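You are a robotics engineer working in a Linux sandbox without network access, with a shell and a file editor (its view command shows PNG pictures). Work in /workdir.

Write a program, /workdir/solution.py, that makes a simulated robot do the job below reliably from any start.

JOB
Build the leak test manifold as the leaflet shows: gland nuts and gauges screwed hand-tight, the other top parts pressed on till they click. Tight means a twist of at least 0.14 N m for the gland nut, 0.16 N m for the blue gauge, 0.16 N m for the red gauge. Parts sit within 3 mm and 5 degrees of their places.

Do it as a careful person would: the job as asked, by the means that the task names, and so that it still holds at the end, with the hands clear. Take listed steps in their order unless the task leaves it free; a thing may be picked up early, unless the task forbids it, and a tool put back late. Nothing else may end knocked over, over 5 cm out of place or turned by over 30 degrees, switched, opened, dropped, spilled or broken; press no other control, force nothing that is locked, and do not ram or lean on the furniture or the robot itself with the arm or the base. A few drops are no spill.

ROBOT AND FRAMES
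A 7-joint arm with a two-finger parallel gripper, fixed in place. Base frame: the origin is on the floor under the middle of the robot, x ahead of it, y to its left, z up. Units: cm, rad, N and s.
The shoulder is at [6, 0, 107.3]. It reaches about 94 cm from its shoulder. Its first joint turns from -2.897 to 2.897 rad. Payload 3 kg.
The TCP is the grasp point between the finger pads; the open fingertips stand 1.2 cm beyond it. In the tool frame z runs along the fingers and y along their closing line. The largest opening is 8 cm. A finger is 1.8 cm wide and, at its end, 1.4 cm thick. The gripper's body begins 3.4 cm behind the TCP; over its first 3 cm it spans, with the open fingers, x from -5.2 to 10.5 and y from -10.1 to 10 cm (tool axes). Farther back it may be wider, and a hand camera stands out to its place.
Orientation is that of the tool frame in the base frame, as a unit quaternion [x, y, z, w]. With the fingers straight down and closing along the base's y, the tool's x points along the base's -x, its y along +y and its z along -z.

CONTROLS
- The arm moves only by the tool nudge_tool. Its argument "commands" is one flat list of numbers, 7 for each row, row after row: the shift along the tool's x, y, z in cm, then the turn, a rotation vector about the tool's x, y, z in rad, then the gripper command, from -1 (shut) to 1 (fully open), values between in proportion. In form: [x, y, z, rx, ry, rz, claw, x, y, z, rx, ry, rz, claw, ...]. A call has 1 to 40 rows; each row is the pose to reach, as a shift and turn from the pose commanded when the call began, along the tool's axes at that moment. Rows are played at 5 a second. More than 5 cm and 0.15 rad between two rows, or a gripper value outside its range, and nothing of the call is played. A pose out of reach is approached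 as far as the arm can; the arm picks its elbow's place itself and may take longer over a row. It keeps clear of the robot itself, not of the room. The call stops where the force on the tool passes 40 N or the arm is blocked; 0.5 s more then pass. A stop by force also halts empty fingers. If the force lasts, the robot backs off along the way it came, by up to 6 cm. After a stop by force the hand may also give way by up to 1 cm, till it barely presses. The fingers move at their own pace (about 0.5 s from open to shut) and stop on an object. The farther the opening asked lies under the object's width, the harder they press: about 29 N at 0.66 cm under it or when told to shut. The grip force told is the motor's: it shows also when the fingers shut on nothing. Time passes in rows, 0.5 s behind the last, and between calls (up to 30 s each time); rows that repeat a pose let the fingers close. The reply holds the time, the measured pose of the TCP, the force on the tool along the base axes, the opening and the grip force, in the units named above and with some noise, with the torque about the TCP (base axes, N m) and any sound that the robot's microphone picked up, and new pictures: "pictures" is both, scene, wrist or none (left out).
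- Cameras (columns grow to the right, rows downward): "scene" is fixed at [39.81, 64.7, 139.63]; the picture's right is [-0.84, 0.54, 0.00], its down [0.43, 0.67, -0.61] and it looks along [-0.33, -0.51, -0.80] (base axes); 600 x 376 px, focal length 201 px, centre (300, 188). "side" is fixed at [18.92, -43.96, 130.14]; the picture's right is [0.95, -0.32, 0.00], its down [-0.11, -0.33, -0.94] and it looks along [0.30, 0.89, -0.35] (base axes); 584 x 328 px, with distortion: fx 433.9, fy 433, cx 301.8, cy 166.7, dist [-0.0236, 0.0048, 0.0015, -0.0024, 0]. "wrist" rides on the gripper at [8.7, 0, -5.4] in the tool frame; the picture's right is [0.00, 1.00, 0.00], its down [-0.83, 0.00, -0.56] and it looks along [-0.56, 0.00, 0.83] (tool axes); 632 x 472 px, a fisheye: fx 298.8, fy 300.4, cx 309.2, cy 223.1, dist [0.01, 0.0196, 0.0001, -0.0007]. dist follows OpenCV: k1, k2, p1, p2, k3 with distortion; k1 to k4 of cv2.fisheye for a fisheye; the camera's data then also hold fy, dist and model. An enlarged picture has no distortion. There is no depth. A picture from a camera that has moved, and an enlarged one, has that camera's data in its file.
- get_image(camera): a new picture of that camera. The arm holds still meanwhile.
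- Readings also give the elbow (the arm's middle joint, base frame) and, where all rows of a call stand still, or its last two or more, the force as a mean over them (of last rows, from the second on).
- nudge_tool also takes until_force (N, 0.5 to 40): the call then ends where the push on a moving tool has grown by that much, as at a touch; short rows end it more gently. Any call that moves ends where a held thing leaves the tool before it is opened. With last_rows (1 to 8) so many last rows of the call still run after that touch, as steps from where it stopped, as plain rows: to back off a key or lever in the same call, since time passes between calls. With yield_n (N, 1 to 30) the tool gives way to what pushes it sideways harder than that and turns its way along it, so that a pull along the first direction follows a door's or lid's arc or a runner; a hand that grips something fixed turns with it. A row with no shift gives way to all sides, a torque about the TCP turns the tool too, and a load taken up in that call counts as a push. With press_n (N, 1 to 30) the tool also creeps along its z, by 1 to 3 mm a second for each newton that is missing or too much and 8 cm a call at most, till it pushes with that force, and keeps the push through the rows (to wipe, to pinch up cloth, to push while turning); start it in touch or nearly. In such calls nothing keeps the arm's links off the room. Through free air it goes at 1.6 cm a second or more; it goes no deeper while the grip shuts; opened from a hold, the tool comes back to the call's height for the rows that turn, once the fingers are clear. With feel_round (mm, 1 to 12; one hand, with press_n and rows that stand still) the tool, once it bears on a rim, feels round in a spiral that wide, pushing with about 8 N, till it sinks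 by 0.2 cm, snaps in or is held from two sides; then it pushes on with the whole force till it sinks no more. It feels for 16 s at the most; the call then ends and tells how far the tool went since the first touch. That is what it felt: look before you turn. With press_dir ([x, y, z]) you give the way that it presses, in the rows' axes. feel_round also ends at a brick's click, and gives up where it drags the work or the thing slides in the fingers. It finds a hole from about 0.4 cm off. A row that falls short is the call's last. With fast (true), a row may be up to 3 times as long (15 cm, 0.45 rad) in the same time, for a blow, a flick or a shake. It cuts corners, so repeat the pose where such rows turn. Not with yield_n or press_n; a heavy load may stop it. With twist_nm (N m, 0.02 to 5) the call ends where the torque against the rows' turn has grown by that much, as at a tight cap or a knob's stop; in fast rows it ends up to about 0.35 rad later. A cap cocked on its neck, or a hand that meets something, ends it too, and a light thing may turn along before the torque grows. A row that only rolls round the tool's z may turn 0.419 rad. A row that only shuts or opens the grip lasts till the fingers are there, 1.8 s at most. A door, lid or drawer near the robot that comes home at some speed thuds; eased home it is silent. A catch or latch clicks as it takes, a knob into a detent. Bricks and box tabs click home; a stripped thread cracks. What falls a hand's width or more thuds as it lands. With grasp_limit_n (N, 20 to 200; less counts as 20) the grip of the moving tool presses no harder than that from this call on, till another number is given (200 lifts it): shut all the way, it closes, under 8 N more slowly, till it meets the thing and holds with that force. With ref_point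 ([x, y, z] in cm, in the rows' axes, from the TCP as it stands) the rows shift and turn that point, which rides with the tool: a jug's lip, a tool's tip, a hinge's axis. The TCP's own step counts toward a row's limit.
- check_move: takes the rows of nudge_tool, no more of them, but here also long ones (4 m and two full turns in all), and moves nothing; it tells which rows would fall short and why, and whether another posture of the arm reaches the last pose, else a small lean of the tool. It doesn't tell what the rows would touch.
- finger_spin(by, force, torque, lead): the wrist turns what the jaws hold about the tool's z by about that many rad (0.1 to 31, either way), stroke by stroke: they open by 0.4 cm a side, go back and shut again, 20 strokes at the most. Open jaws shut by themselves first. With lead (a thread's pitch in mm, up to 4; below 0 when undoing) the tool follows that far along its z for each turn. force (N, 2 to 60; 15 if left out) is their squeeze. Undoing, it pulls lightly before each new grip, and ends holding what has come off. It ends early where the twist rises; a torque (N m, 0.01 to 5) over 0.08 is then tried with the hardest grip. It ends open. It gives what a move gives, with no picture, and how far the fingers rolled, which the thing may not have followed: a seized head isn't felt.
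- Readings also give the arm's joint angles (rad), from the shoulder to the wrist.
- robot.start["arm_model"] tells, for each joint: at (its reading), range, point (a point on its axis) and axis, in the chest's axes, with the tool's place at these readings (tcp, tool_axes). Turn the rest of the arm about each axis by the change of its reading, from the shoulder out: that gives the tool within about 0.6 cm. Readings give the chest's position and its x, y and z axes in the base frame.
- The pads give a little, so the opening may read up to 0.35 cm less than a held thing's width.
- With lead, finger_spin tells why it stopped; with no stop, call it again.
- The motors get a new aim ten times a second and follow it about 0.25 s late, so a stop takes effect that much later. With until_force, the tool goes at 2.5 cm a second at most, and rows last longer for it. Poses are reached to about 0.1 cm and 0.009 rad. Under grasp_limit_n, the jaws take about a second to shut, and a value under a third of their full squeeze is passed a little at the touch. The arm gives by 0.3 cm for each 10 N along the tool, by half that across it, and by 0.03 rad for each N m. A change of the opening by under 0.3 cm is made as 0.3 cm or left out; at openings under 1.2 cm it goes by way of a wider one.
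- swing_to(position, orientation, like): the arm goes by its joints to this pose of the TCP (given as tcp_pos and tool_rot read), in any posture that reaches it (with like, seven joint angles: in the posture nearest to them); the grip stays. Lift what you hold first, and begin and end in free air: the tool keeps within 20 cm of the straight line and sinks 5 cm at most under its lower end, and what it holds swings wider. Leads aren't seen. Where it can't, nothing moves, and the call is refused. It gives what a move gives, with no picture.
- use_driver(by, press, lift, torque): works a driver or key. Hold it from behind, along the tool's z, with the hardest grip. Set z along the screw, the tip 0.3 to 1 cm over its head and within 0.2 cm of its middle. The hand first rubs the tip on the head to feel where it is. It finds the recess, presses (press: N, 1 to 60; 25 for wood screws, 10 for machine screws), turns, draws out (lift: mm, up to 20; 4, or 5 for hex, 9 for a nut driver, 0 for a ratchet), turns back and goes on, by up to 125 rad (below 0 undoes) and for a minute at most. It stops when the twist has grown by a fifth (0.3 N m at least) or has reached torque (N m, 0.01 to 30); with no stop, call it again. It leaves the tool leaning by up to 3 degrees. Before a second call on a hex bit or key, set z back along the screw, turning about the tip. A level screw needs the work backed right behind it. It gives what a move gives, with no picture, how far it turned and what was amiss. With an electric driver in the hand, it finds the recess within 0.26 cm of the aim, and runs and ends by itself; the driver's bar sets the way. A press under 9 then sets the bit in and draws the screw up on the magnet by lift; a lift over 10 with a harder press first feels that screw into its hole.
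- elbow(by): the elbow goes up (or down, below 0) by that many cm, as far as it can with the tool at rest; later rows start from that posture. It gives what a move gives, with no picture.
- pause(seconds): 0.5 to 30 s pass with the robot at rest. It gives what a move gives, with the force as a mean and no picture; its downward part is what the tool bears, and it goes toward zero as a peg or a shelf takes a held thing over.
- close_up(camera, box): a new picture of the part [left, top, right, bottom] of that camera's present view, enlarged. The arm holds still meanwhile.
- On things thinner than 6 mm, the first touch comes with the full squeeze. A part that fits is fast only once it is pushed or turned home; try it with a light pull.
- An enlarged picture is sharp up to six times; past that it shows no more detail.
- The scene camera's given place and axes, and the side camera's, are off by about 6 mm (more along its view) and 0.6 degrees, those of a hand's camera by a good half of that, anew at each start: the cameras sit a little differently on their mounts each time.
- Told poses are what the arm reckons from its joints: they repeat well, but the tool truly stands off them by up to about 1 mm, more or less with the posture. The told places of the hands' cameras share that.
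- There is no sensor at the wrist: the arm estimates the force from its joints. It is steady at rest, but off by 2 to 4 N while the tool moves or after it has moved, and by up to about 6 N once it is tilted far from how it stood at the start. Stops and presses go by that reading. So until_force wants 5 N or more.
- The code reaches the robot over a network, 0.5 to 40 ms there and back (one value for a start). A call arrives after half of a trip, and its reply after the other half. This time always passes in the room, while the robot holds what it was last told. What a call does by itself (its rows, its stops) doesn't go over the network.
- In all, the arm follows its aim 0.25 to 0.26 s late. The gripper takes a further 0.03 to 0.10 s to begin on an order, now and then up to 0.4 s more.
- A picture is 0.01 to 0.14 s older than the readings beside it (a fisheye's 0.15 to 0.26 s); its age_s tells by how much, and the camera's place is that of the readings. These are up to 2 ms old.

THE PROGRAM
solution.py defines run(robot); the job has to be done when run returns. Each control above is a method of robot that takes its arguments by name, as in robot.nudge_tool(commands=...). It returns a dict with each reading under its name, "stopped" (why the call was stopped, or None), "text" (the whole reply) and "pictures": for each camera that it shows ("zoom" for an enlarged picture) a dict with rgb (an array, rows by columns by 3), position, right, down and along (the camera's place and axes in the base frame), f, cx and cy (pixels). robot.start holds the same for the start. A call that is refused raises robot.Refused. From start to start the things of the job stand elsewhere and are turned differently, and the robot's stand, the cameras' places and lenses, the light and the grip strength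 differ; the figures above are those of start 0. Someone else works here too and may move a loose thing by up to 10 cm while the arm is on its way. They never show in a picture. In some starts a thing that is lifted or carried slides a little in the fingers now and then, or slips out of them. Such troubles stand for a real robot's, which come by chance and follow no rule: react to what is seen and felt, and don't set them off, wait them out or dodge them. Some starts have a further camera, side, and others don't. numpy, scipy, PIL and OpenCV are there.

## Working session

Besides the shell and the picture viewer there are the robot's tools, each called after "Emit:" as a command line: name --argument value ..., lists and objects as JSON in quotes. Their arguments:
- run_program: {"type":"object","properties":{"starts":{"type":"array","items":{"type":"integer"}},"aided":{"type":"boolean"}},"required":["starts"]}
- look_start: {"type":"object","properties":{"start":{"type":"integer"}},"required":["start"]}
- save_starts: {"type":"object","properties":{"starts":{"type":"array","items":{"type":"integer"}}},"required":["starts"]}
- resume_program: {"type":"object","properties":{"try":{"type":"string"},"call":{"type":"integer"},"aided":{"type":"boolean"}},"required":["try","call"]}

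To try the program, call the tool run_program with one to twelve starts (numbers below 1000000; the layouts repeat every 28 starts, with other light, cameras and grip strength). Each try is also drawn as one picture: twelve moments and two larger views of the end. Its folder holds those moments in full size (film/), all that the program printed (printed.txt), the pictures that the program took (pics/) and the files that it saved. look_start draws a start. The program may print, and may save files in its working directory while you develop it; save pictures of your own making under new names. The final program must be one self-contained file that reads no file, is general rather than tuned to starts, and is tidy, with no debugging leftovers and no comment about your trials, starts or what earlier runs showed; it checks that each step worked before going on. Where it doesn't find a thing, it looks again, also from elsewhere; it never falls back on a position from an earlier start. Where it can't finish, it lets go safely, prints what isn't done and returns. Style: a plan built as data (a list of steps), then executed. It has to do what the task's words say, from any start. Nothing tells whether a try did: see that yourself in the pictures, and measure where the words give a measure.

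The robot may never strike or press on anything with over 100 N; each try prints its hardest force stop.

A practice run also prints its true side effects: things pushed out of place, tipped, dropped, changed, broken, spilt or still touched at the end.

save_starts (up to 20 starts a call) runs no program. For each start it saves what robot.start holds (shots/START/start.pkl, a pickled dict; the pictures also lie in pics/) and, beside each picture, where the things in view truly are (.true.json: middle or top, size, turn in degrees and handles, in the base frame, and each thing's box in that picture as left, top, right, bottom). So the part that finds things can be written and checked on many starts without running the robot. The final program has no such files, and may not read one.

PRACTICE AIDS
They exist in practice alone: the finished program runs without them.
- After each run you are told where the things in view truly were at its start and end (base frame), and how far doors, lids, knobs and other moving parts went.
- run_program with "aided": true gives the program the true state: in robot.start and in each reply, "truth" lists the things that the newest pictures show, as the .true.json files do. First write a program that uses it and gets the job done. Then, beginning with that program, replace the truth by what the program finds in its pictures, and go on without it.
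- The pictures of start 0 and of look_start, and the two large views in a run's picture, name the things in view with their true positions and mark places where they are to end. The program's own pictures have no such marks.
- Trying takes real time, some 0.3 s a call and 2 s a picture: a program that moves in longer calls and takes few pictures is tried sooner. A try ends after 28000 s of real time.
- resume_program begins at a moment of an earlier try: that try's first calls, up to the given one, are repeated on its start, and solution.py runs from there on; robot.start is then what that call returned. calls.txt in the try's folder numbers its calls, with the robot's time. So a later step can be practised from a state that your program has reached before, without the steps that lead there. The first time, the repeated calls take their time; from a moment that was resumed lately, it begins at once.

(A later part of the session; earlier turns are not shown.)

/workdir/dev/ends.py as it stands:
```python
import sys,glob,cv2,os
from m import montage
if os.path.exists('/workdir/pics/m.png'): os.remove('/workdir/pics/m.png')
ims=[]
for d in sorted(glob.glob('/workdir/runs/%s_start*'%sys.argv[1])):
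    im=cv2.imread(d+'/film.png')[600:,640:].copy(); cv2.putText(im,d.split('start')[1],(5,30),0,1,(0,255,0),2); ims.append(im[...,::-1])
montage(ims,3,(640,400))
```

View /workdir/pics/m.png

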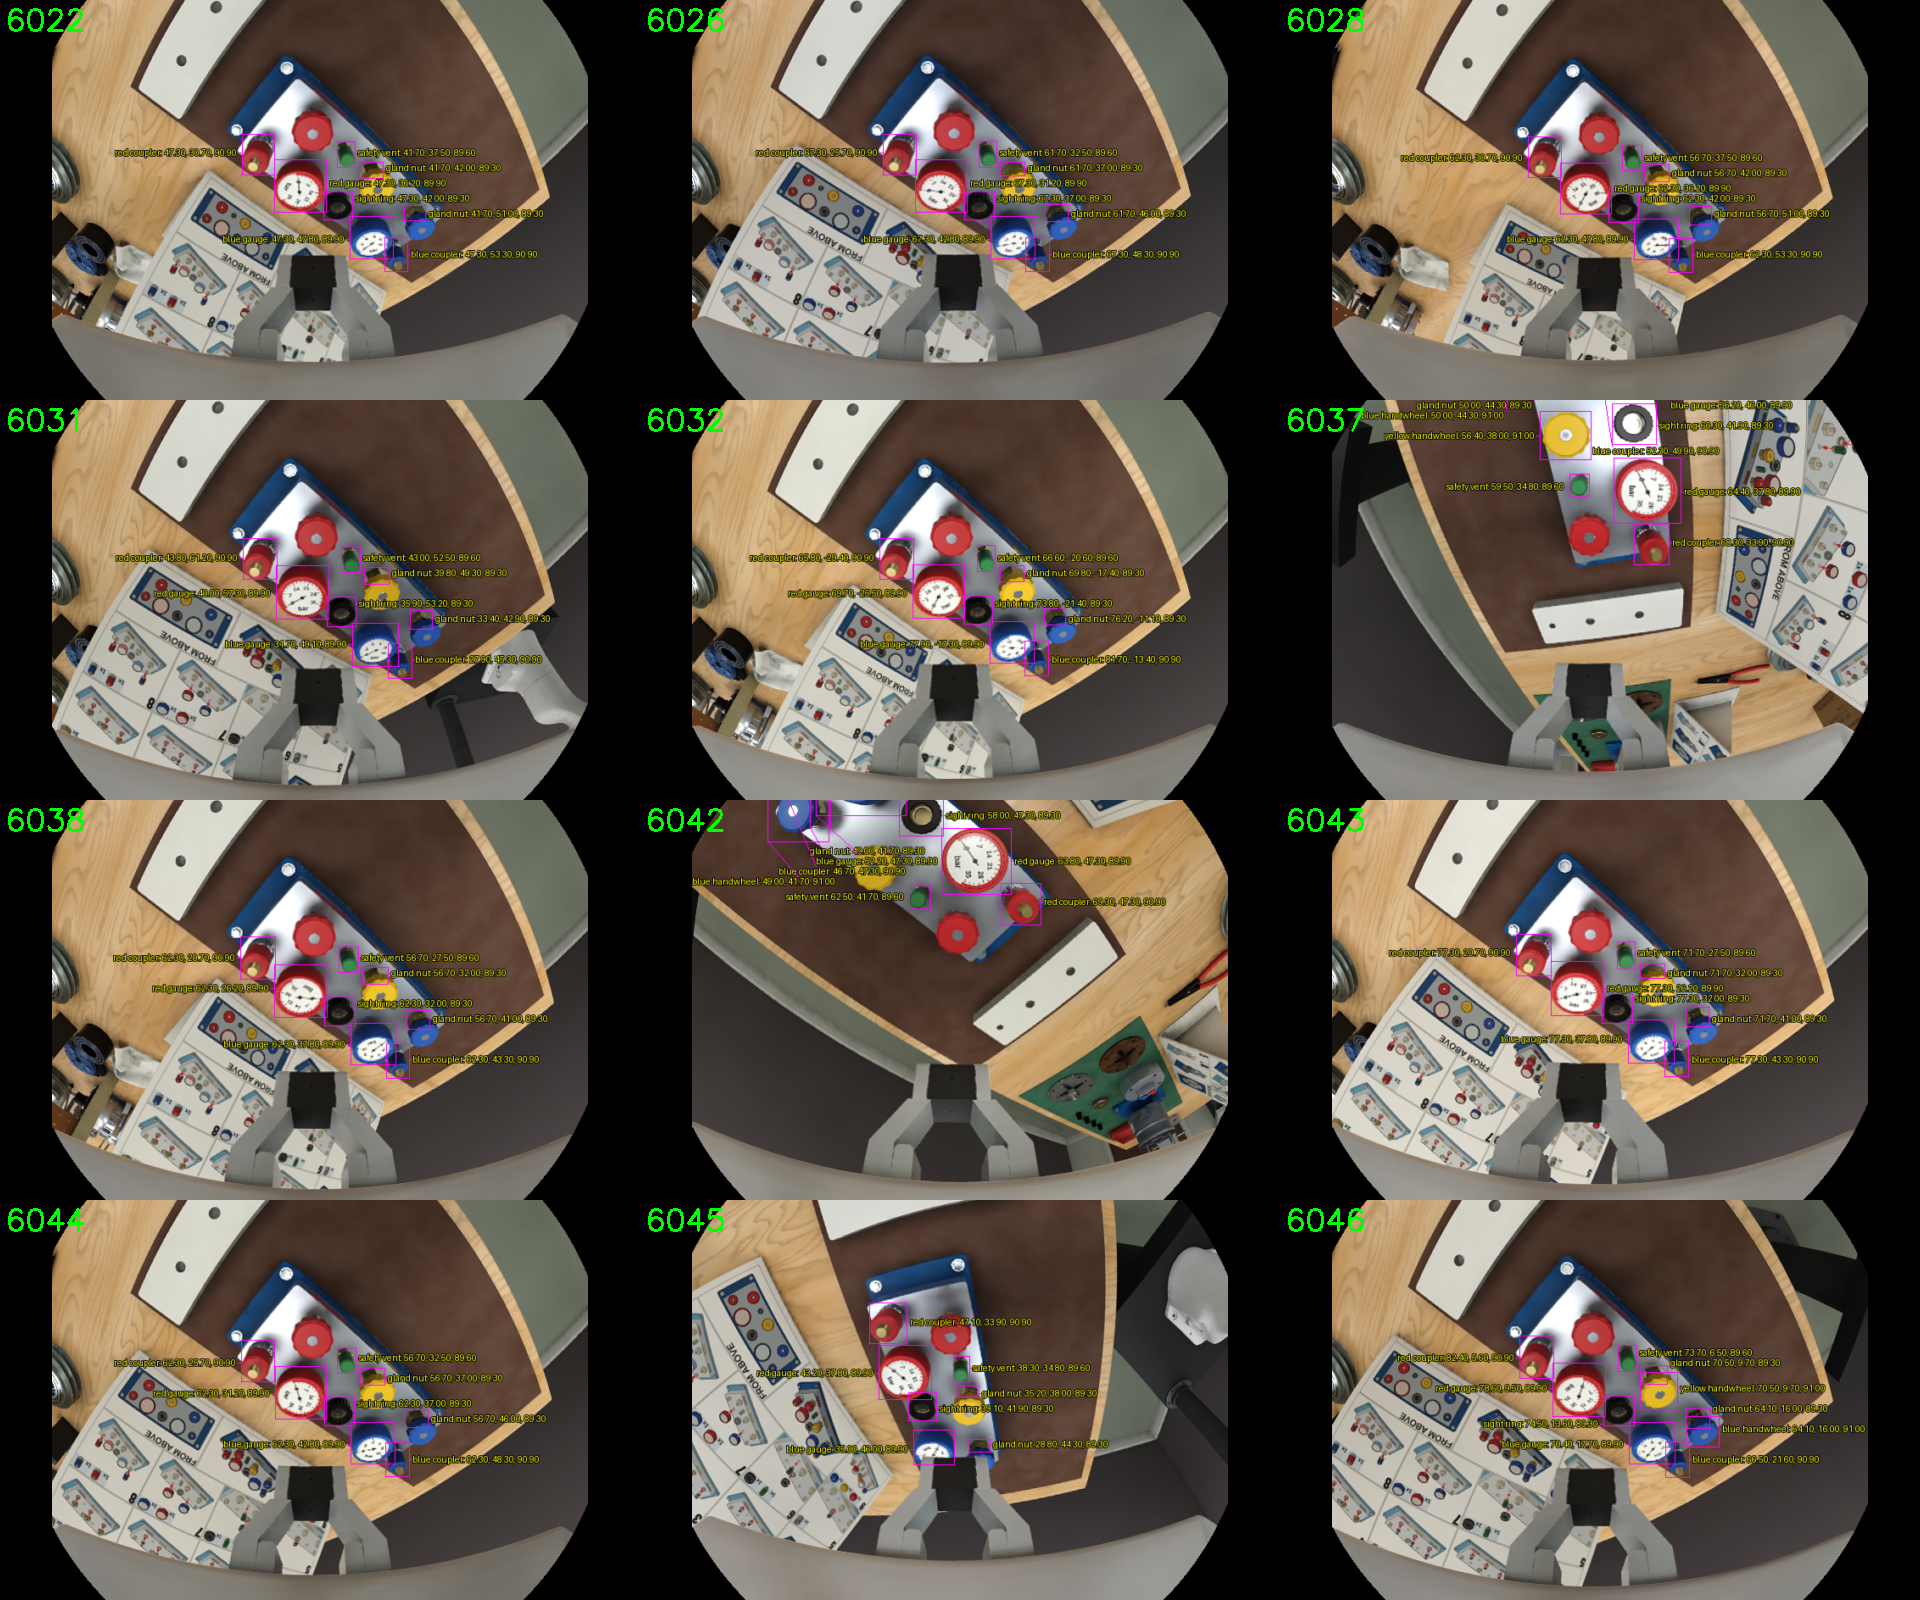

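Emit:
run_program --starts '[4041,7007,7010,7013,7014,7015,7016,7021,7027,7003,7005,7020]'

```text
start 4041: the program ran to its end; ended at 1523 s after 674 calls; force stops 0; side effects: none; picture: runs/059_start4041/film.png
truly, at the start (base frame, cm): valve seat middle [8.0, 50.1, 84.8], turned 81.0 degrees; valve spindle middle [-2.5, 62.5, 85.9], turned -25.0 degrees; valve seat middle [0.2, 53.4, 84.8], turned -29.0 degrees; valve spindle middle [25.3, 31.8, 85.9], turned -76.0 degrees; valve seat middle [16.6, 48.2, 84.8], turned -44.0 degrees; valve spindle middle [19.6, 51.8, 85.9], turned 88.0 degrees; gauze strainer middle [-8.0, 63.4, 85.3], turned 13.0 degrees; gland nut middle [4.0, 66.7, 84.9], turned -75.0 degrees; gland nut middle [21.5, 73.0, 84.9], turned 72.0 degrees; gland nut middle [-3.7, 75.9, 84.9], turned 130.0 degrees; sight ring middle [-4.4, 68.0, 84.9], turned -41.0 degrees; safety vent middle [26.3, 70.0, 84.9], turned 160.0 degrees; blue gauge middle [34.9, 55.6, 86.4], turned -52.0 degrees; red gauge middle [44.5, 44.5, 86.6], turned 46.0 degrees; blue coupler middle [3.6, 75.3, 85.4], turned 66.0 degrees; red coupler middle [3.6, 58.6, 85.5], turned -79.0 degrees
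truly, at the end (base frame, cm): valve seat middle [17.4, 62.7, 87.4], turned 81.0 degrees; valve spindle middle [17.5, 62.7, 89.7], turned -23.0 degrees; valve seat middle [11.1, 69.1, 87.4], turned -26.0 degrees; valve spindle middle [11.1, 69.1, 89.7], turned -80.0 degrees; valve seat middle [23.8, 56.4, 87.4], turned -43.0 degrees; valve spindle middle [23.8, 56.4, 89.7], turned 91.0 degrees; gauze strainer middle [21.4, 66.7, 87.9], turned 13.0 degrees; gland nut middle [11.1, 69.1, 89.3], turned -81.0 degrees; gland nut middle [17.5, 62.7, 89.3], turned 69.0 degrees; gland nut middle [23.8, 56.4, 89.3], turned 124.0 degrees; sight ring middle [21.4, 66.7, 89.3], turned -41.0 degrees; safety vent middle [20.6, 59.5, 89.6], turned 98.0 degrees; blue gauge middle [17.3, 70.8, 89.9], turned -46.0 degrees; red gauge middle [25.5, 62.6, 89.9], turned 146.0 degrees; blue coupler middle [13.4, 74.7, 90.9], turned -152.0 degrees; red coupler middle [29.4, 58.7, 90.9], turned 163.0 degrees
Setback: the red coupler has slipped out
The manifold is built.

start 7007: the program ran to its end; ended at 1396 s after 594 calls; force stops 0; side effects: none; picture: runs/059_start7007/film.png
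truly, at the start (base frame, cm): valve seat middle [13.4, 60.3, 84.8], turned 77.0 degrees; valve spindle middle [19.8, 46.4, 85.9], turned -176.0 degrees; valve seat middle [13.3, 55.2, 84.8], turned -101.0 degrees; valve spindle middle [22.8, 38.9, 85.9], turned -145.0 degrees; valve seat middle [26.6, 38.1, 84.8], turned 25.0 degrees; valve spindle middle [24.0, 45.4, 85.9], turned -75.0 degrees; gauze strainer middle [32.5, 49.4, 85.3], turned -177.0 degrees; gland nut middle [15.3, 45.9, 84.9], turned -146.0 degrees; gland nut middle [9.6, 48.5, 84.9], turned 101.0 degrees; gland nut middle [7.6, 64.7, 84.9], turned 142.0 degrees; sight ring middle [3.4, 47.6, 84.9], turned -173.0 degrees; safety vent middle [49.4, 55.0, 85.0], turned 179.0 degrees; blue gauge middle [42.1, 42.6, 86.4], turned -3.0 degrees; red gauge middle [52.1, 37.4, 86.4], turned -67.0 degrees; blue coupler middle [26.3, 51.1, 85.4], turned -37.0 degrees; red coupler middle [32.5, 67.6, 85.5], turned 159.0 degrees
truly, at the end (base frame, cm): valve seat middle [24.0, 56.7, 87.4], turned 95.0 degrees; valve spindle middle [42.0, 56.7, 89.7], turned -172.0 degrees; valve seat middle [42.0, 56.7, 87.4], turned -101.0 degrees; valve spindle middle [33.0, 56.7, 89.7], turned -145.0 degrees; valve seat middle [33.0, 56.7, 87.4], turned 26.0 degrees; valve spindle middle [24.0, 56.7, 89.7], turned -77.0 degrees; gauze strainer middle [33.0, 62.3, 87.9], turned -178.0 degrees; gland nut middle [42.0, 56.7, 89.3], turned -144.0 degrees; gland nut middle [33.0, 56.7, 89.3], turned 96.0 degrees; gland nut middle [24.0, 56.7, 89.3], turned 143.0 degrees; sight ring middle [33.0, 62.3, 89.3], turned -173.0 degrees; safety vent middle [37.5, 56.7, 89.6], turned 87.0 degrees; blue gauge middle [27.2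, 62.3, 89.9], turned -16.0 degrees; red gauge middle [38.8, 62.3, 89.9], turned -47.0 degrees; blue coupler middle [21.7, 62.3, 90.9], turned 174.0 degrees; red coupler middle [44.3, 62.3, 90.9], turned -46.0 degrees
The manifold is built.

start 7010: the program ran to its end; ended at 1487 s after 652 calls; force stops 0; side effects: none; picture: runs/059_start7010/film.png
truly, at the start (base frame, cm): valve seat middle [18.4, 47.3, 84.8], turned -109.0 degrees; valve spindle middle [39.8, 40.0, 85.9], turned -56.0 degrees; valve seat middle [16.0, 66.3, 84.8], turned -138.0 degrees; valve spindle middle [13.2, 45.4, 85.9], turned -116.0 degrees; valve seat middle [5.2, 57.9, 84.8], turned 93.0 degrees; valve spindle middle [59.2, 36.2, 84.6], turned 45.0 degrees; gauze strainer middle [-0.8, 65.1, 85.3], turned -63.0 degrees; gland nut middle [3.3, 61.7, 84.9], turned -140.0 degrees; gland nut middle [18.3, 70.5, 84.9], turned -129.0 degrees; gland nut middle [14.0, 54.8, 84.9], turned -30.0 degrees; sight ring middle [35.9, 58.9, 84.9], turned 136.0 degrees; safety vent middle [46.6, 43.8, 84.9], turned 169.0 degrees; blue gauge middle [47.1, 29.7, 86.4], turned -27.0 degrees; red gauge middle [33.6, 22.5, 86.4], turned 80.0 degrees; blue coupler middle [1.7, 51.1, 85.4], turned 120.0 degrees; red coupler middle [14.0, 78.5, 85.5], turned -108.0 degrees
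truly, at the end (base frame, cm): valve seat middle [34.4, 45.7, 87.4], turned -113.0 degrees; valve spindle middle [21.7, 58.5, 89.7], turned -59.0 degrees; valve seat middle [21.8, 58.5, 87.4], turned -140.0 degrees; valve spindle middle [28.1, 52.1, 89.7], turned -113.0 degrees; valve seat middle [28.1, 52.1, 87.4], turned 92.0 degrees; valve spindle middle [34.5, 45.8, 89.7], turned 47.0 degrees; gauze strainer middle [32.0, 56.1, 87.9], turned -63.0 degrees; gland nut middle [34.4, 45.7, 89.3], turned -140.0 degrees; gland nut middle [28.1, 52.1, 89.3], turned -129.0 degrees; gland nut middle [21.7, 58.5, 89.3], turned -32.0 degrees; sight ring middle [32.0, 56.1, 89.3], turned 137.0 degrees; safety vent middle [31.3, 48.9, 89.6], turned 158.0 degrees; blue gauge middle [27.9, 60.2, 89.9], turned 4.0 degrees; red gauge middle [36.1, 52.0, 89.9], turned 97.0 degrees; blue coupler middle [24.1, 64.1, 90.9], turned 160.0 degrees; red coupler middle [40.0, 48.1, 90.9], turned 123.0 degrees
The manifold is built.

start 7013: the program ran to its end; ended at 1406 s after 622 calls; force stops 2, the hardest at 40 N; side effects: none; picture: runs/059_start7013/film.png
truly, at the start (base frame, cm): valve seat middle [47.2, 46.4, 84.8], turned 169.0 degrees; valve spindle middle [48.5, 40.4, 85.9], turned 87.0 degrees; valve seat middle [65.7, 50.3, 84.8], turned 84.0 degrees; valve spindle middle [54.1, 49.1, 85.9], turned -57.0 degrees; valve seat middle [40.7, 26.0, 84.8], turned -69.0 degrees; valve spindle middle [46.0, 33.9, 85.9], turned -61.0 degrees; gauze strainer middle [50.0, 51.7, 85.3], turned 28.0 degrees; gland nut middle [67.6, 43.2, 84.9], turned 9.0 degrees; gland nut middle [40.4, 59.4, 84.9], turned -67.0 degrees; gland nut middle [43.2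, 13.3, 84.9], turned 105.0 degrees; sight ring middle [39.3, 45.3, 84.9], turned 102.0 degrees; safety vent middle [66.7, 15.6, 84.9], turned 127.0 degrees; blue gauge middle [50.9, 0.6, 85.9], turned 16.0 degrees; red gauge middle [59.7, 15.6, 86.4], turned 34.0 degrees; blue coupler middle [61.7, 55.4, 85.4], turned 53.0 degrees; red coupler middle [52.3, 60.2, 85.5], turned -43.0 degrees
truly, at the end (base frame, cm): valve seat middle [56.7, 41.0, 87.4], turned 174.0 degrees; valve spindle middle [56.7, 23.0, 89.7], turned 93.0 degrees; valve seat middle [56.7, 23.0, 87.4], turned 85.0 degrees; valve spindle middle [56.7, 41.0, 89.7], turned -58.0 degrees; valve seat middle [56.7, 32.0, 87.4], turned -68.0 degrees; valve spindle middle [56.7, 32.0, 89.7], turned -59.0 degrees; gauze strainer middle [62.3, 32.0, 87.9], turned 28.0 degrees; gland nut middle [56.7, 23.0, 89.3], turned 6.0 degrees; gland nut middle [56.7, 41.0, 89.3], turned -78.0 degrees; gland nut middle [56.7, 32.0, 89.3], turned 101.0 degrees; sight ring middle [62.3, 32.0, 89.3], turned 102.0 degrees; safety vent middle [56.7, 27.5, 89.6], turned 42.0 degrees; blue gauge middle [62.3, 37.8, 89.9], turned 76.0 degrees; red gauge middle [62.3, 26.2, 89.9], turned 53.0 degrees; blue coupler middle [62.3, 43.3, 90.9], turned 155.0 degrees; red coupler middle [62.3, 20.7, 90.9], turned 150.0 degrees
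Setback: the blue coupler has slipped out
The manifold is built.

start 7014: the program ran to its end; ended at 1289 s after 571 calls; force stops 0; side effects: none; picture: runs/059_start7014/film.png
truly, at the start (base frame, cm): valve seat middle [43.3, -62.8, 84.8], turned -98.0 degrees; valve spindle middle [20.9, -46.2, 85.9], turned 22.0 degrees; valve seat middle [55.9, -48.6, 84.8], turned 113.0 degrees; valve spindle middle [26.4, -44.6, 85.9], turned 5.0 degrees; valve seat middle [51.1, -38.1, 84.8], turned 115.0 degrees; valve spindle middle [38.4, -44.6, 85.9], turned 66.0 degrees; gauze strainer middle [38.7, -62.7, 85.3], turned 120.0 degrees; gland nut middle [62.0, -55.5, 84.9], turned 153.0 degrees; gland nut middle [61.3, -47.1, 84.9], turned 10.0 degrees; gland nut middle [29.3, -39.9, 84.9], turned 22.0 degrees; sight ring middle [43.8, -41.4, 84.9], turned -88.0 degrees; safety vent middle [17.8, -33.4, 84.9], turned -116.0 degrees; blue gauge middle [19.9, -39.2, 86.4], turned 88.0 degrees; red gauge middle [8.9, -66.5, 86.6], turned -4.0 degrees; blue coupler middle [57.2, -34.3, 85.4], turned 35.0 degrees; red coupler middle [65.0, -36.3, 85.5], turned 168.0 degrees
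truly, at the end (base frame, cm): valve seat middle [28.0, -51.7, 87.4], turned -100.0 degrees; valve spindle middle [37.0, -51.7, 89.7], turned 28.0 degrees; valve seat middle [37.0, -51.7, 87.4], turned 113.0 degrees; valve spindle middle [28.0, -51.7, 89.7], turned 9.0 degrees; valve seat middle [46.0, -51.7, 87.4], turned 113.0 degrees; valve spindle middle [46.0, -51.7, 89.7], turned 72.0 degrees; gauze strainer middle [37.0, -57.3, 87.9], turned 119.0 degrees; gland nut middle [37.0, -51.7, 89.3], turned 158.0 degrees; gland nut middle [46.0, -51.7, 89.3], turned 13.0 degrees; gland nut middle [28.0, -51.7, 89.3], turned 24.0 degrees; sight ring middle [37.0, -57.3, 89.3], turned -90.0 degrees; safety vent middle [32.5, -51.7, 89.6], turned 159.0 degrees; blue gauge middle [42.8, -57.3, 89.9], turned 97.0 degrees; red gauge middle [31.2, -57.3, 89.9], turned 77.0 degrees; blue coupler middle [48.3, -57.3, 90.9], turned -111.0 degrees; red coupler middle [25.7, -57.3, 90.9], turned 61.0 degrees
The manifold is built.

start 7015: the program ran to its end; ended at 1503 s after 671 calls; force stops 0; side effects: none; picture: runs/059_start7015/film.png
truly, at the start (base frame, cm): valve seat middle [43.8, 42.2, 84.8], turned -161.0 degrees; valve spindle middle [47.3, 41.7, 85.9], turned 11.0 degrees; valve seat middle [52.4, 23.6, 84.8], turned 22.0 degrees; valve spindle middle [56.0, 64.0, 85.9], turned 71.0 degrees; valve spindle middle [43.2, 52.8, 85.9], turned 61.0 degrees; gauze strainer middle [48.8, 71.8, 85.3], turned 121.0 degrees; gland nut middle [45.0, 58.3, 84.9], turned -146.0 degrees; gland nut middle [60.7, 65.1, 84.9], turned -164.0 degrees; gland nut middle [49.1, 64.5, 84.9], turned 137.0 degrees; sight ring middle [39.1, 54.9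, 84.9], turned -178.0 degrees; safety vent middle [38.9, 38.9, 84.9], turned -160.0 degrees; blue gauge middle [51.5, 30.4, 86.4], turned 162.0 degrees; red gauge middle [44.9, 13.2, 86.4], turned 144.0 degrees; blue coupler middle [67.7, 47.0, 85.4], turned 148.0 degrees; red coupler middle [49.7, 47.1, 85.5], turned 93.0 degrees; blue handwheel middle [43.2, 32.8, 85.2], turned -54.0 degrees
truly, at the end (base frame, cm): valve seat middle [56.7, 42.0, 87.4], turned -159.0 degrees; valve spindle middle [56.7, 33.0, 89.7], turned 10.0 degrees; valve seat middle [56.7, 51.0, 87.4], turned 22.0 degrees; valve spindle middle [56.7, 42.0, 89.7], turned 73.0 degrees; valve spindle middle [56.7, 51.0, 89.7], turned 58.0 degrees; gauze strainer middle [62.3, 42.0, 87.9], turned 145.0 degrees; gland nut middle [56.7, 33.0, 89.3], turned -150.0 degrees; gland nut middle [56.7, 42.0, 89.3], turned 126.0 degrees; gland nut middle [56.7, 51.0, 89.3], turned 138.0 degrees; sight ring middle [62.3, 42.0, 89.3], turned -179.0 degrees; safety vent middle [56.7, 37.5, 89.6], turned 35.0 degrees; blue gauge middle [62.3, 47.8, 89.9], turned -158.0 degrees; red gauge middle [62.3, 36.2, 89.9], turned 151.0 degrees; blue coupler middle [62.3, 53.3, 90.9], turned 151.0 degrees; red coupler middle [62.3, 30.7, 90.9], turned -166.0 degrees; blue handwheel middle [56.7, 51.0, 91.0], turned -79.0 degrees
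Setback: the blue gauge has slipped out
The manifold is built.

start 7016: the program ran to its end; ended at 1504 s after 677 calls; force stops 0; side effects: none; picture: runs/059_start7016/film.png
truly, at the start (base frame, cm): valve seat middle [60.1, 30.5, 84.8], turned -20.0 degrees; valve spindle middle [52.2, 21.6, 85.9], turned -44.0 degrees; valve seat middle [47.4, 29.0, 84.8], turned -89.0 degrees; valve spindle middle [69.1, 50.1, 85.9], turned 31.0 degrees; valve spindle middle [53.1, 32.1, 85.9], turned 165.0 degrees; gauze strainer middle [67.8, 62.6, 85.2], turned -123.0 degrees; gland nut middle [56.3, 38.2, 84.9], turned -178.0 degrees; gland nut middle [49.7, 52.8, 84.9], turned 7.0 degrees; gland nut middle [53.7, 26.6, 84.9], turned -75.0 degrees; sight ring middle [57.6, 59.6, 84.9], turned -62.0 degrees; safety vent middle [77.9, 20.1, 84.9], turned 104.0 degrees; blue gauge middle [68.5, 15.0, 86.4], turned -10.0 degrees; red gauge middle [77.3, 2.8, 86.4], turned 5.0 degrees; blue coupler middle [63.6, 55.0, 85.4], turned 4.0 degrees; red coupler middle [70.7, 55.7, 85.5], turned 138.0 degrees; blue handwheel middle [56.3, 45.9, 85.2], turned -175.0 degrees
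truly, at the end (base frame, cm): valve seat middle [66.7, 41.0, 87.4], turned -19.0 degrees; valve spindle middle [66.7, 23.0, 89.7], turned -44.0 degrees; valve seat middle [66.7, 32.0, 87.4], turned -88.0 degrees; valve spindle middle [66.7, 32.0, 89.7], turned 166.0 degrees; gauze strainer middle [72.3, 32.0, 87.9], turned -147.0 degrees; gland nut middle [66.7, 32.0, 89.3], turned -175.0 degrees; gland nut middle [66.7, 41.0, 89.3], turned 6.0 degrees; gland nut middle [66.7, 23.0, 89.3], turned -77.0 degrees; sight ring middle [72.3, 32.0, 89.3], turned -61.0 degrees; safety vent middle [66.7, 27.5, 89.6], turned 143.0 degrees; blue gauge middle [72.3, 37.8, 89.9], turned -3.0 degrees; red gauge middle [72.3, 26.2, 89.9], turned 11.0 degrees; blue coupler middle [72.3, 43.3, 90.9], turned 137.0 degrees; red coupler middle [72.3, 20.7, 90.9], turned 146.0 degrees; blue handwheel middle [66.7, 41.0, 91.0], turned -174.0 degrees; yellow handwheel middle [66.7, 32.0, 91.0], turned -58.0 degrees
Setback: the safety vent has slipped out
The manifold is built.

start 7021: the program ran to its end; ended at 1488 s after 677 calls; force stops 0; side effects: none; picture: runs/059_start7021/film.png
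truly, at the start (base frame, cm): valve seat middle [49.7, 55.4, 84.8], turned 57.0 degrees; valve spindle middle [45.6, 53.9, 85.9], turned 135.0 degrees; valve seat middle [48.4, 47.5, 84.8], turned -19.0 degrees; valve spindle middle [67.5, 25.8, 85.9], turned 98.0 degrees; valve seat middle [49.0, 59.0, 84.8], turned 94.0 degrees; valve spindle middle [68.8, 42.7, 85.9], turned 19.0 degrees; gauze strainer middle [41.5, 37.1, 85.3], turned -120.0 degrees; gland nut middle [67.1, 31.2, 84.9], turned -8.0 degrees; gland nut middle [43.8, 48.8, 84.9], turned -146.0 degrees; gland nut middle [63.0, 62.9, 84.9], turned -63.0 degrees; sight ring middle [47.2, 34.5, 84.9], turned 37.0 degrees; safety vent middle [44.8, 24.8, 84.9], turned -84.0 degrees; blue gauge middle [67.8, 12.6, 86.4], turned -86.0 degrees; red gauge middle [58.6, 23.1, 86.0], turned -37.0 degrees; blue coupler middle [56.0, 59.8, 85.4], turned 35.0 degrees; red coupler middle [54.3, 69.4, 85.5], turned -16.0 degrees
truly, at the end (base frame, cm): valve seat middle [56.7, 33.0, 87.4], turned 67.0 degrees; valve spindle middle [56.7, 33.0, 89.7], turned 135.0 degrees; valve seat middle [56.7, 51.0, 87.4], turned -34.0 degrees; valve spindle middle [56.7, 42.0, 89.7], turned 97.0 degrees; valve seat middle [56.7, 42.0, 87.4], turned 91.0 degrees; valve spindle middle [56.7, 51.0, 89.7], turned 22.0 degrees; gauze strainer middle [62.3, 42.0, 87.9], turned -120.0 degrees; gland nut middle [56.7, 42.0, 89.3], turned -7.0 degrees; gland nut middle [56.7, 33.0, 89.3], turned -150.0 degrees; gland nut middle [56.7, 51.0, 89.3], turned -102.0 degrees; sight ring middle [62.3, 42.0, 89.3], turned 37.0 degrees; safety vent middle [56.7, 37.5, 89.6], turned 11.0 degrees; blue gauge middle [62.3, 47.8, 89.9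], turned -78.0 degrees; red gauge middle [62.3, 36.2, 89.9], turned -139.0 degrees; blue coupler middle [62.3, 53.3, 90.9], turned 155.0 degrees; red coupler middle [62.3, 30.7, 90.9], turned 126.0 degrees
Setback: the gland nut has slipped out
The manifold is built.

start 7027: the program ran to its end; ended at 1411 s after 629 calls; force stops 0; side effects: none; picture: runs/059_start7027/film.png
truly, at the start (base frame, cm): valve seat middle [21.6, 66.5, 84.8], turned -128.0 degrees; valve spindle middle [36.1, 21.1, 85.9], turned -40.0 degrees; valve seat middle [26.4, 40.6, 84.8], turned 26.0 degrees; valve spindle middle [15.4, 48.2, 85.9], turned 32.0 degrees; valve seat middle [36.1, 59.0, 84.8], turned 59.0 degrees; valve spindle middle [26.7, 28.0, 85.9], turned -93.0 degrees; gauze strainer middle [10.8, 58.0, 85.3], turned -123.0 degrees; gland nut middle [7.2, 54.6, 84.9], turned -129.0 degrees; gland nut middle [18.3, 54.1, 84.9], turned 20.0 degrees; gland nut middle [25.1, 61.8, 84.9], turned -50.0 degrees; sight ring middle [29.7, 37.5, 84.9], turned -29.0 degrees; safety vent middle [24.5, 35.5, 84.9], turned 45.0 degrees; blue gauge middle [50.8, 37.2, 86.4], turned -40.0 degrees; red gauge middle [35.7, 31.6, 86.4], turned -86.0 degrees; blue coupler middle [47.6, 48.1, 85.4], turned -87.0 degrees; red coupler middle [20.6, 39.2, 85.5], turned 28.0 degrees
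truly, at the end (base frame, cm): valve seat middle [41.5, 38.7, 87.4], turned -140.0 degrees; valve spindle middle [35.2, 45.0, 89.7], turned -29.0 degrees; valve seat middle [28.8, 51.4, 87.4], turned 23.0 degrees; valve spindle middle [41.5, 38.7, 89.7], turned 32.0 degrees; valve seat middle [35.2, 45.0, 87.4], turned 71.0 degrees; valve spindle middle [28.8, 51.4, 89.7], turned -94.0 degrees; gauze strainer middle [39.1, 49.0, 87.9], turned -125.0 degrees; gland nut middle [35.1, 45.0, 89.3], turned -121.0 degrees; gland nut middle [41.5, 38.7, 89.3], turned 14.0 degrees; gland nut middle [28.8, 51.4, 89.3], turned -44.0 degrees; sight ring middle [39.1, 49.0, 89.3], turned -28.0 degrees; safety vent middle [38.3, 41.9, 89.6], turned 65.0 degrees; blue gauge middle [35.0, 53.1, 89.9], turned -33.0 degrees; red gauge middle [43.2, 44.9, 89.9], turned -80.0 degrees; blue coupler middle [31.1, 57.0, 90.9], turned 131.0 degrees; red coupler middle [47.1, 41.0, 90.9], turned -21.0 degrees
Setback: the gauze strainer isn't in place
Setback: the red coupler has slipped out
The manifold is built.

start 7003: the program ran to its end; ended at 1444 s after 622 calls; force stops 0; side effects: none; picture: runs/059_start7003/film.png
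truly, at the start (base frame, cm): valve seat middle [-0.3, 55.6, 84.8], turned -86.0 degrees; valve spindle middle [23.5, 59.2, 85.9], turned -31.0 degrees; valve seat middle [-3.1, 75.2, 84.8], turned -51.0 degrees; valve spindle middle [27.9, 40.3, 85.9], turned -151.0 degrees; valve seat middle [5.7, 49.7, 84.8], turned 48.0 degrees; valve spindle middle [7.6, 43.0, 85.9], turned -148.0 degrees; gauze strainer middle [-11.3, 58.1, 85.3], turned 136.0 degrees; gland nut middle [-13.3, 66.1, 84.9], turned 10.0 degrees; gland nut middle [3.1, 46.7, 84.9], turned -57.0 degrees; gland nut middle [15.0, 66.6, 84.9], turned 169.0 degrees; sight ring middle [-3.9, 67.2, 84.9], turned 7.0 degrees; safety vent middle [28.2, 53.1, 84.9], turned 160.0 degrees; blue gauge middle [38.4, 44.8, 86.4], turned -73.0 degrees; red gauge middle [21.1, 22.8, 86.4], turned 160.0 degrees; blue coupler middle [-6.0, 59.5, 85.4], turned 106.0 degrees; red coupler middle [-3.6, 47.3, 85.5], turned -129.0 degrees
truly, at the end (base frame, cm): valve seat middle [20.3, 45.7, 87.4], turned -84.0 degrees; valve spindle middle [13.9, 52.1, 89.7], turned -30.0 degrees; valve seat middle [7.5, 58.5, 87.4], turned -50.0 degrees; valve seat middle [13.9, 52.1, 87.4], turned 40.0 degrees; valve spindle middle [20.3, 45.8, 89.7], turned -151.0 degrees; gauze strainer middle [17.9, 56.1, 87.9], turned 136.0 degrees; gland nut middle [13.9, 52.1, 89.3], turned -23.0 degrees; gland nut middle [7.6, 58.5, 89.3], turned -57.0 degrees; gland nut middle [20.3, 45.7, 89.3], turned 171.0 degrees; sight ring middle [17.9, 56.1, 89.3], turned 7.0 degrees; safety vent middle [17.1, 48.9, 89.6], turned 45.0 degrees; blue gauge middle [13.8, 60.2, 89.9], turned -65.0 degrees; red gauge middle [22.0, 52.0, 89.9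], turned 168.0 degrees; blue coupler middle [9.9, 64.1, 90.9], turned -166.0 degrees; red coupler middle [25.9, 48.1, 90.9], turned 147.0 degrees; blue handwheel middle [7.6, 58.5, 91.0], turned -28.0 degrees
The manifold is built.

start 7005: the program ran to its end; ended at 1479 s after 662 calls; force stops 0; side effects: none; picture: runs/059_start7005/film.png
truly, at the start (base frame, cm): valve seat middle [63.5, 55.5, 84.8], turned 149.0 degrees; valve spindle middle [42.9, 16.9, 85.9], turned 24.0 degrees; valve seat middle [57.3, 56.5, 84.8], turned 3.0 degrees; valve spindle middle [50.9, 3.8, 84.6], turned 166.0 degrees; valve seat middle [68.1, 27.0, 84.8], turned 36.0 degrees; valve spindle middle [48.8, 34.6, 85.9], turned -135.0 degrees; gauze strainer middle [68.8, 45.5, 85.3], turned 47.0 degrees; gland nut middle [46.7, 62.2, 84.9], turned 76.0 degrees; gland nut middle [45.0, 42.0, 84.9], turned -35.0 degrees; gland nut middle [40.0, 55.4, 84.9], turned 32.0 degrees; sight ring middle [51.0, 55.8, 84.9], turned -94.0 degrees; safety vent middle [38.9, 40.1, 84.9], turned -66.0 degrees; blue gauge middle [44.3, 8.2, 86.4], turned 16.0 degrees; red gauge middle [54.2, 12.5, 87.1], turned -90.0 degrees; blue coupler middle [45.9, 55.4, 85.4], turned 100.0 degrees; red coupler middle [59.4, 66.5, 85.5], turned -139.0 degrees
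truly, at the end (base frame, cm): valve spindle middle [56.7, 37.0, 89.7], turned 24.0 degrees; valve spindle middle [56.7, 28.0, 89.7], turned -74.0 degrees; valve seat middle [56.7, 28.0, 87.4], turned 33.0 degrees; valve spindle middle [56.7, 46.0, 89.7], turned -132.0 degrees; gauze strainer middle [62.3, 37.0, 87.9], turned 48.0 degrees; gland nut middle [56.7, 28.0, 89.3], turned 77.0 degrees; gland nut middle [56.7, 37.0, 89.3], turned -29.0 degrees; gland nut middle [56.7, 46.0, 89.3], turned 30.0 degrees; sight ring middle [62.3, 37.0, 89.3], turned -94.0 degrees; safety vent middle [56.7, 32.5, 89.6], turned 11.0 degrees; blue gauge middle [62.3, 42.8, 89.9], turned 24.0 degrees; red gauge middle [62.3, 31.2, 89.9], turned -83.0 degrees; blue coupler middle [62.3, 48.3, 90.9], turned 156.0 degrees; red coupler middle [62.3, 25.7, 90.9], turned 132.0 degrees; blue handwheel middle [56.7, 46.0, 91.0], turned 82.0 degrees; yellow handwheel middle [56.7, 37.0, 91.0], turned 60.0 degrees
Setback: the blue coupler has shifted in the fingers
The manifold is built.

start 7020: the program ran to its end; ended at 1455 s after 663 calls; force stops 0; side effects: none; picture: runs/059_start7020/film.png
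truly, at the start (base frame, cm): valve seat middle [41.5, 51.6, 84.8], turned -96.0 degrees; valve spindle middle [54.5, 67.1, 85.9], turned 127.0 degrees; valve seat middle [60.7, 62.8, 84.8], turned -26.0 degrees; valve spindle middle [42.9, 30.2, 85.9], turned 152.0 degrees; valve seat middle [55.0, 61.9, 84.8], turned 125.0 degrees; valve spindle middle [63.8, 41.0, 85.9], turned 78.0 degrees; gauze strainer middle [43.6, 55.2, 85.3], turned -117.0 degrees; gland nut middle [44.6, 45.3, 84.9], turned -167.0 degrees; gland nut middle [38.6, 66.1, 84.9], turned 39.0 degrees; gland nut middle [45.2, 72.2, 84.9], turned -13.0 degrees; sight ring middle [37.8, 45.8, 84.9], turned -132.0 degrees; safety vent middle [59.1, 9.9, 84.7], turned 94.0 degrees; blue gauge middle [36.3, 35.3, 86.4], turned -112.0 degrees; red gauge middle [55.4, 24.6, 86.0], turned 35.0 degrees; blue coupler middle [31.9, 53.0, 85.4], turned 134.0 degrees; red coupler middle [49.1, 62.7, 85.5], turned -8.0 degrees
truly, at the end (base frame, cm): valve seat middle [51.7, 33.0, 87.4], turned -98.0 degrees; valve spindle middle [51.7, 33.0, 89.7], turned 125.0 degrees; valve seat middle [51.7, 42.0, 87.4], turned -41.0 degrees; valve spindle middle [51.7, 51.0, 89.7], turned 156.0 degrees; valve seat middle [51.7, 51.0, 87.4], turned 120.0 degrees; valve spindle middle [51.7, 42.0, 89.7], turned 77.0 degrees; gauze strainer middle [57.3, 42.0, 87.9], turned -115.0 degrees; gland nut middle [51.7, 51.0, 89.3], turned -175.0 degrees; gland nut middle [51.7, 42.0, 89.3], turned 42.0 degrees; gland nut middle [51.7, 33.0, 89.3], turned -62.0 degrees; sight ring middle [57.3, 42.0, 89.3], turned -131.0 degrees; safety vent middle [51.7, 37.5, 89.6], turned -22.0 degrees; blue gauge middle [57.3,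 47.8, 89.9], turned -116.0 degrees; red gauge middle [57.3, 36.2, 89.9], turned 86.0 degrees; blue coupler middle [57.3, 53.3, 90.9], turned 125.0 degrees; red coupler middle [57.3, 30.7, 90.9], turned 136.0 degrees
The manifold is built.
```

```bash
cd /workdir && cmp solution.py final/v3.py && echo same && wc solution.py && cd dev && python3 ends.py 059; ls -la /workdir/pics/m.png
```

```text
same
  2022  13042 106738 solution.py
-rw-r--r-- 1 agent agent 3493085 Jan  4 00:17 /workdir/pics/m.png
```

```bash
cd /workdir && grep -n -i -E "open\(|\.save|imwrite|pickle|truth|trial|start [0-9]|debug|TODO" solution.py | head -20; python3 -m py_compile solution.py && echo compiled; sed -n 1,80p solution.py
```

```text
compiled
"""Builds the leak test manifold as its leaflet shows.

The hand's camera finds the manifold and the loose parts. PLAN lists the steps in the leaflet's order. For each, the
part is taken from above (after being stood up, if need be), brought into its port by feel, fastened and checked.
Lengths are in cm. On the bench, u runs along the manifold toward the rack and v across it toward the leaflet.
"""
import re
from collections import namedtuple
from contextlib import suppress
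from copy import copy
from functools import cached_property, lru_cache
from itertools import chain, islice, product

import cv2
import numpy as np
from scipy.optimize import least_squares
from scipy.spatial.transform import Rotation

UP = np.array([0.0, 0.0, 1.0])
LEVEL = np.eye(3)[:2]
BENCH = 84.0
MAT = BENCH + 0.2
PLATE = MAT + 4.4
TIP = 1.2


def unit(v):
    v = np.asarray(v, float)
    return v / np.maximum(np.linalg.norm(v, axis=-1, keepdims=True), 1e-9)


def dot(a, b):
    return np.sum(a * b, axis=-1)


def turn(vector):
    """Rotation matrix of a rotation vector."""
    return Rotation.from_rotvec(vector).as_matrix()


def heading(angle):
    return np.array([np.cos(angle), np.sin(angle), 0.0])


def bearing(vector):
    return np.arctan2(vector[1], vector[0])


def wrap(angle, period=2 * np.pi):
    return (angle + period / 2) % period - period / 2


def angle_between(a, b):
    return np.arccos(np.clip(dot(unit(a), unit(b)), -1.0, 1.0))


def swing(a, b):
    """The shortest rotation vector that takes direction a to direction b."""
    return unit(np.cross(a, b)) * angle_between(a, b)


def axes_along(axis):
    """Axes of which the third is this one and the second is level."""
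    side = unit(np.cross(UP, axis) + [0.0, 1e-6, 0.0])
    return np.stack([np.cross(side, axis), side, axis], -1)


def turn_size(a, b):
    """The angle between two orientations."""
    return np.arccos(np.clip((np.sum(a * b, axis=(-1, -2)) - 1) / 2, -1.0, 1.0))


def hand_down(yaw, lean=0.0):
    """Tool axes with the camera looking toward yaw; lean > 0 lifts the camera's side."""
    c, s = np.cos(yaw), np.sin(yaw)
    return np.array([[-c, -s, 0.0], [-s, c, 0.0], [0.0, 0.0, -1.0]]) @ turn([0.0, lean, 0.0])


def evened(picture, whole):
    """The picture at a usual exposure, if the whole view of its camera is very dark or very bright."""
```

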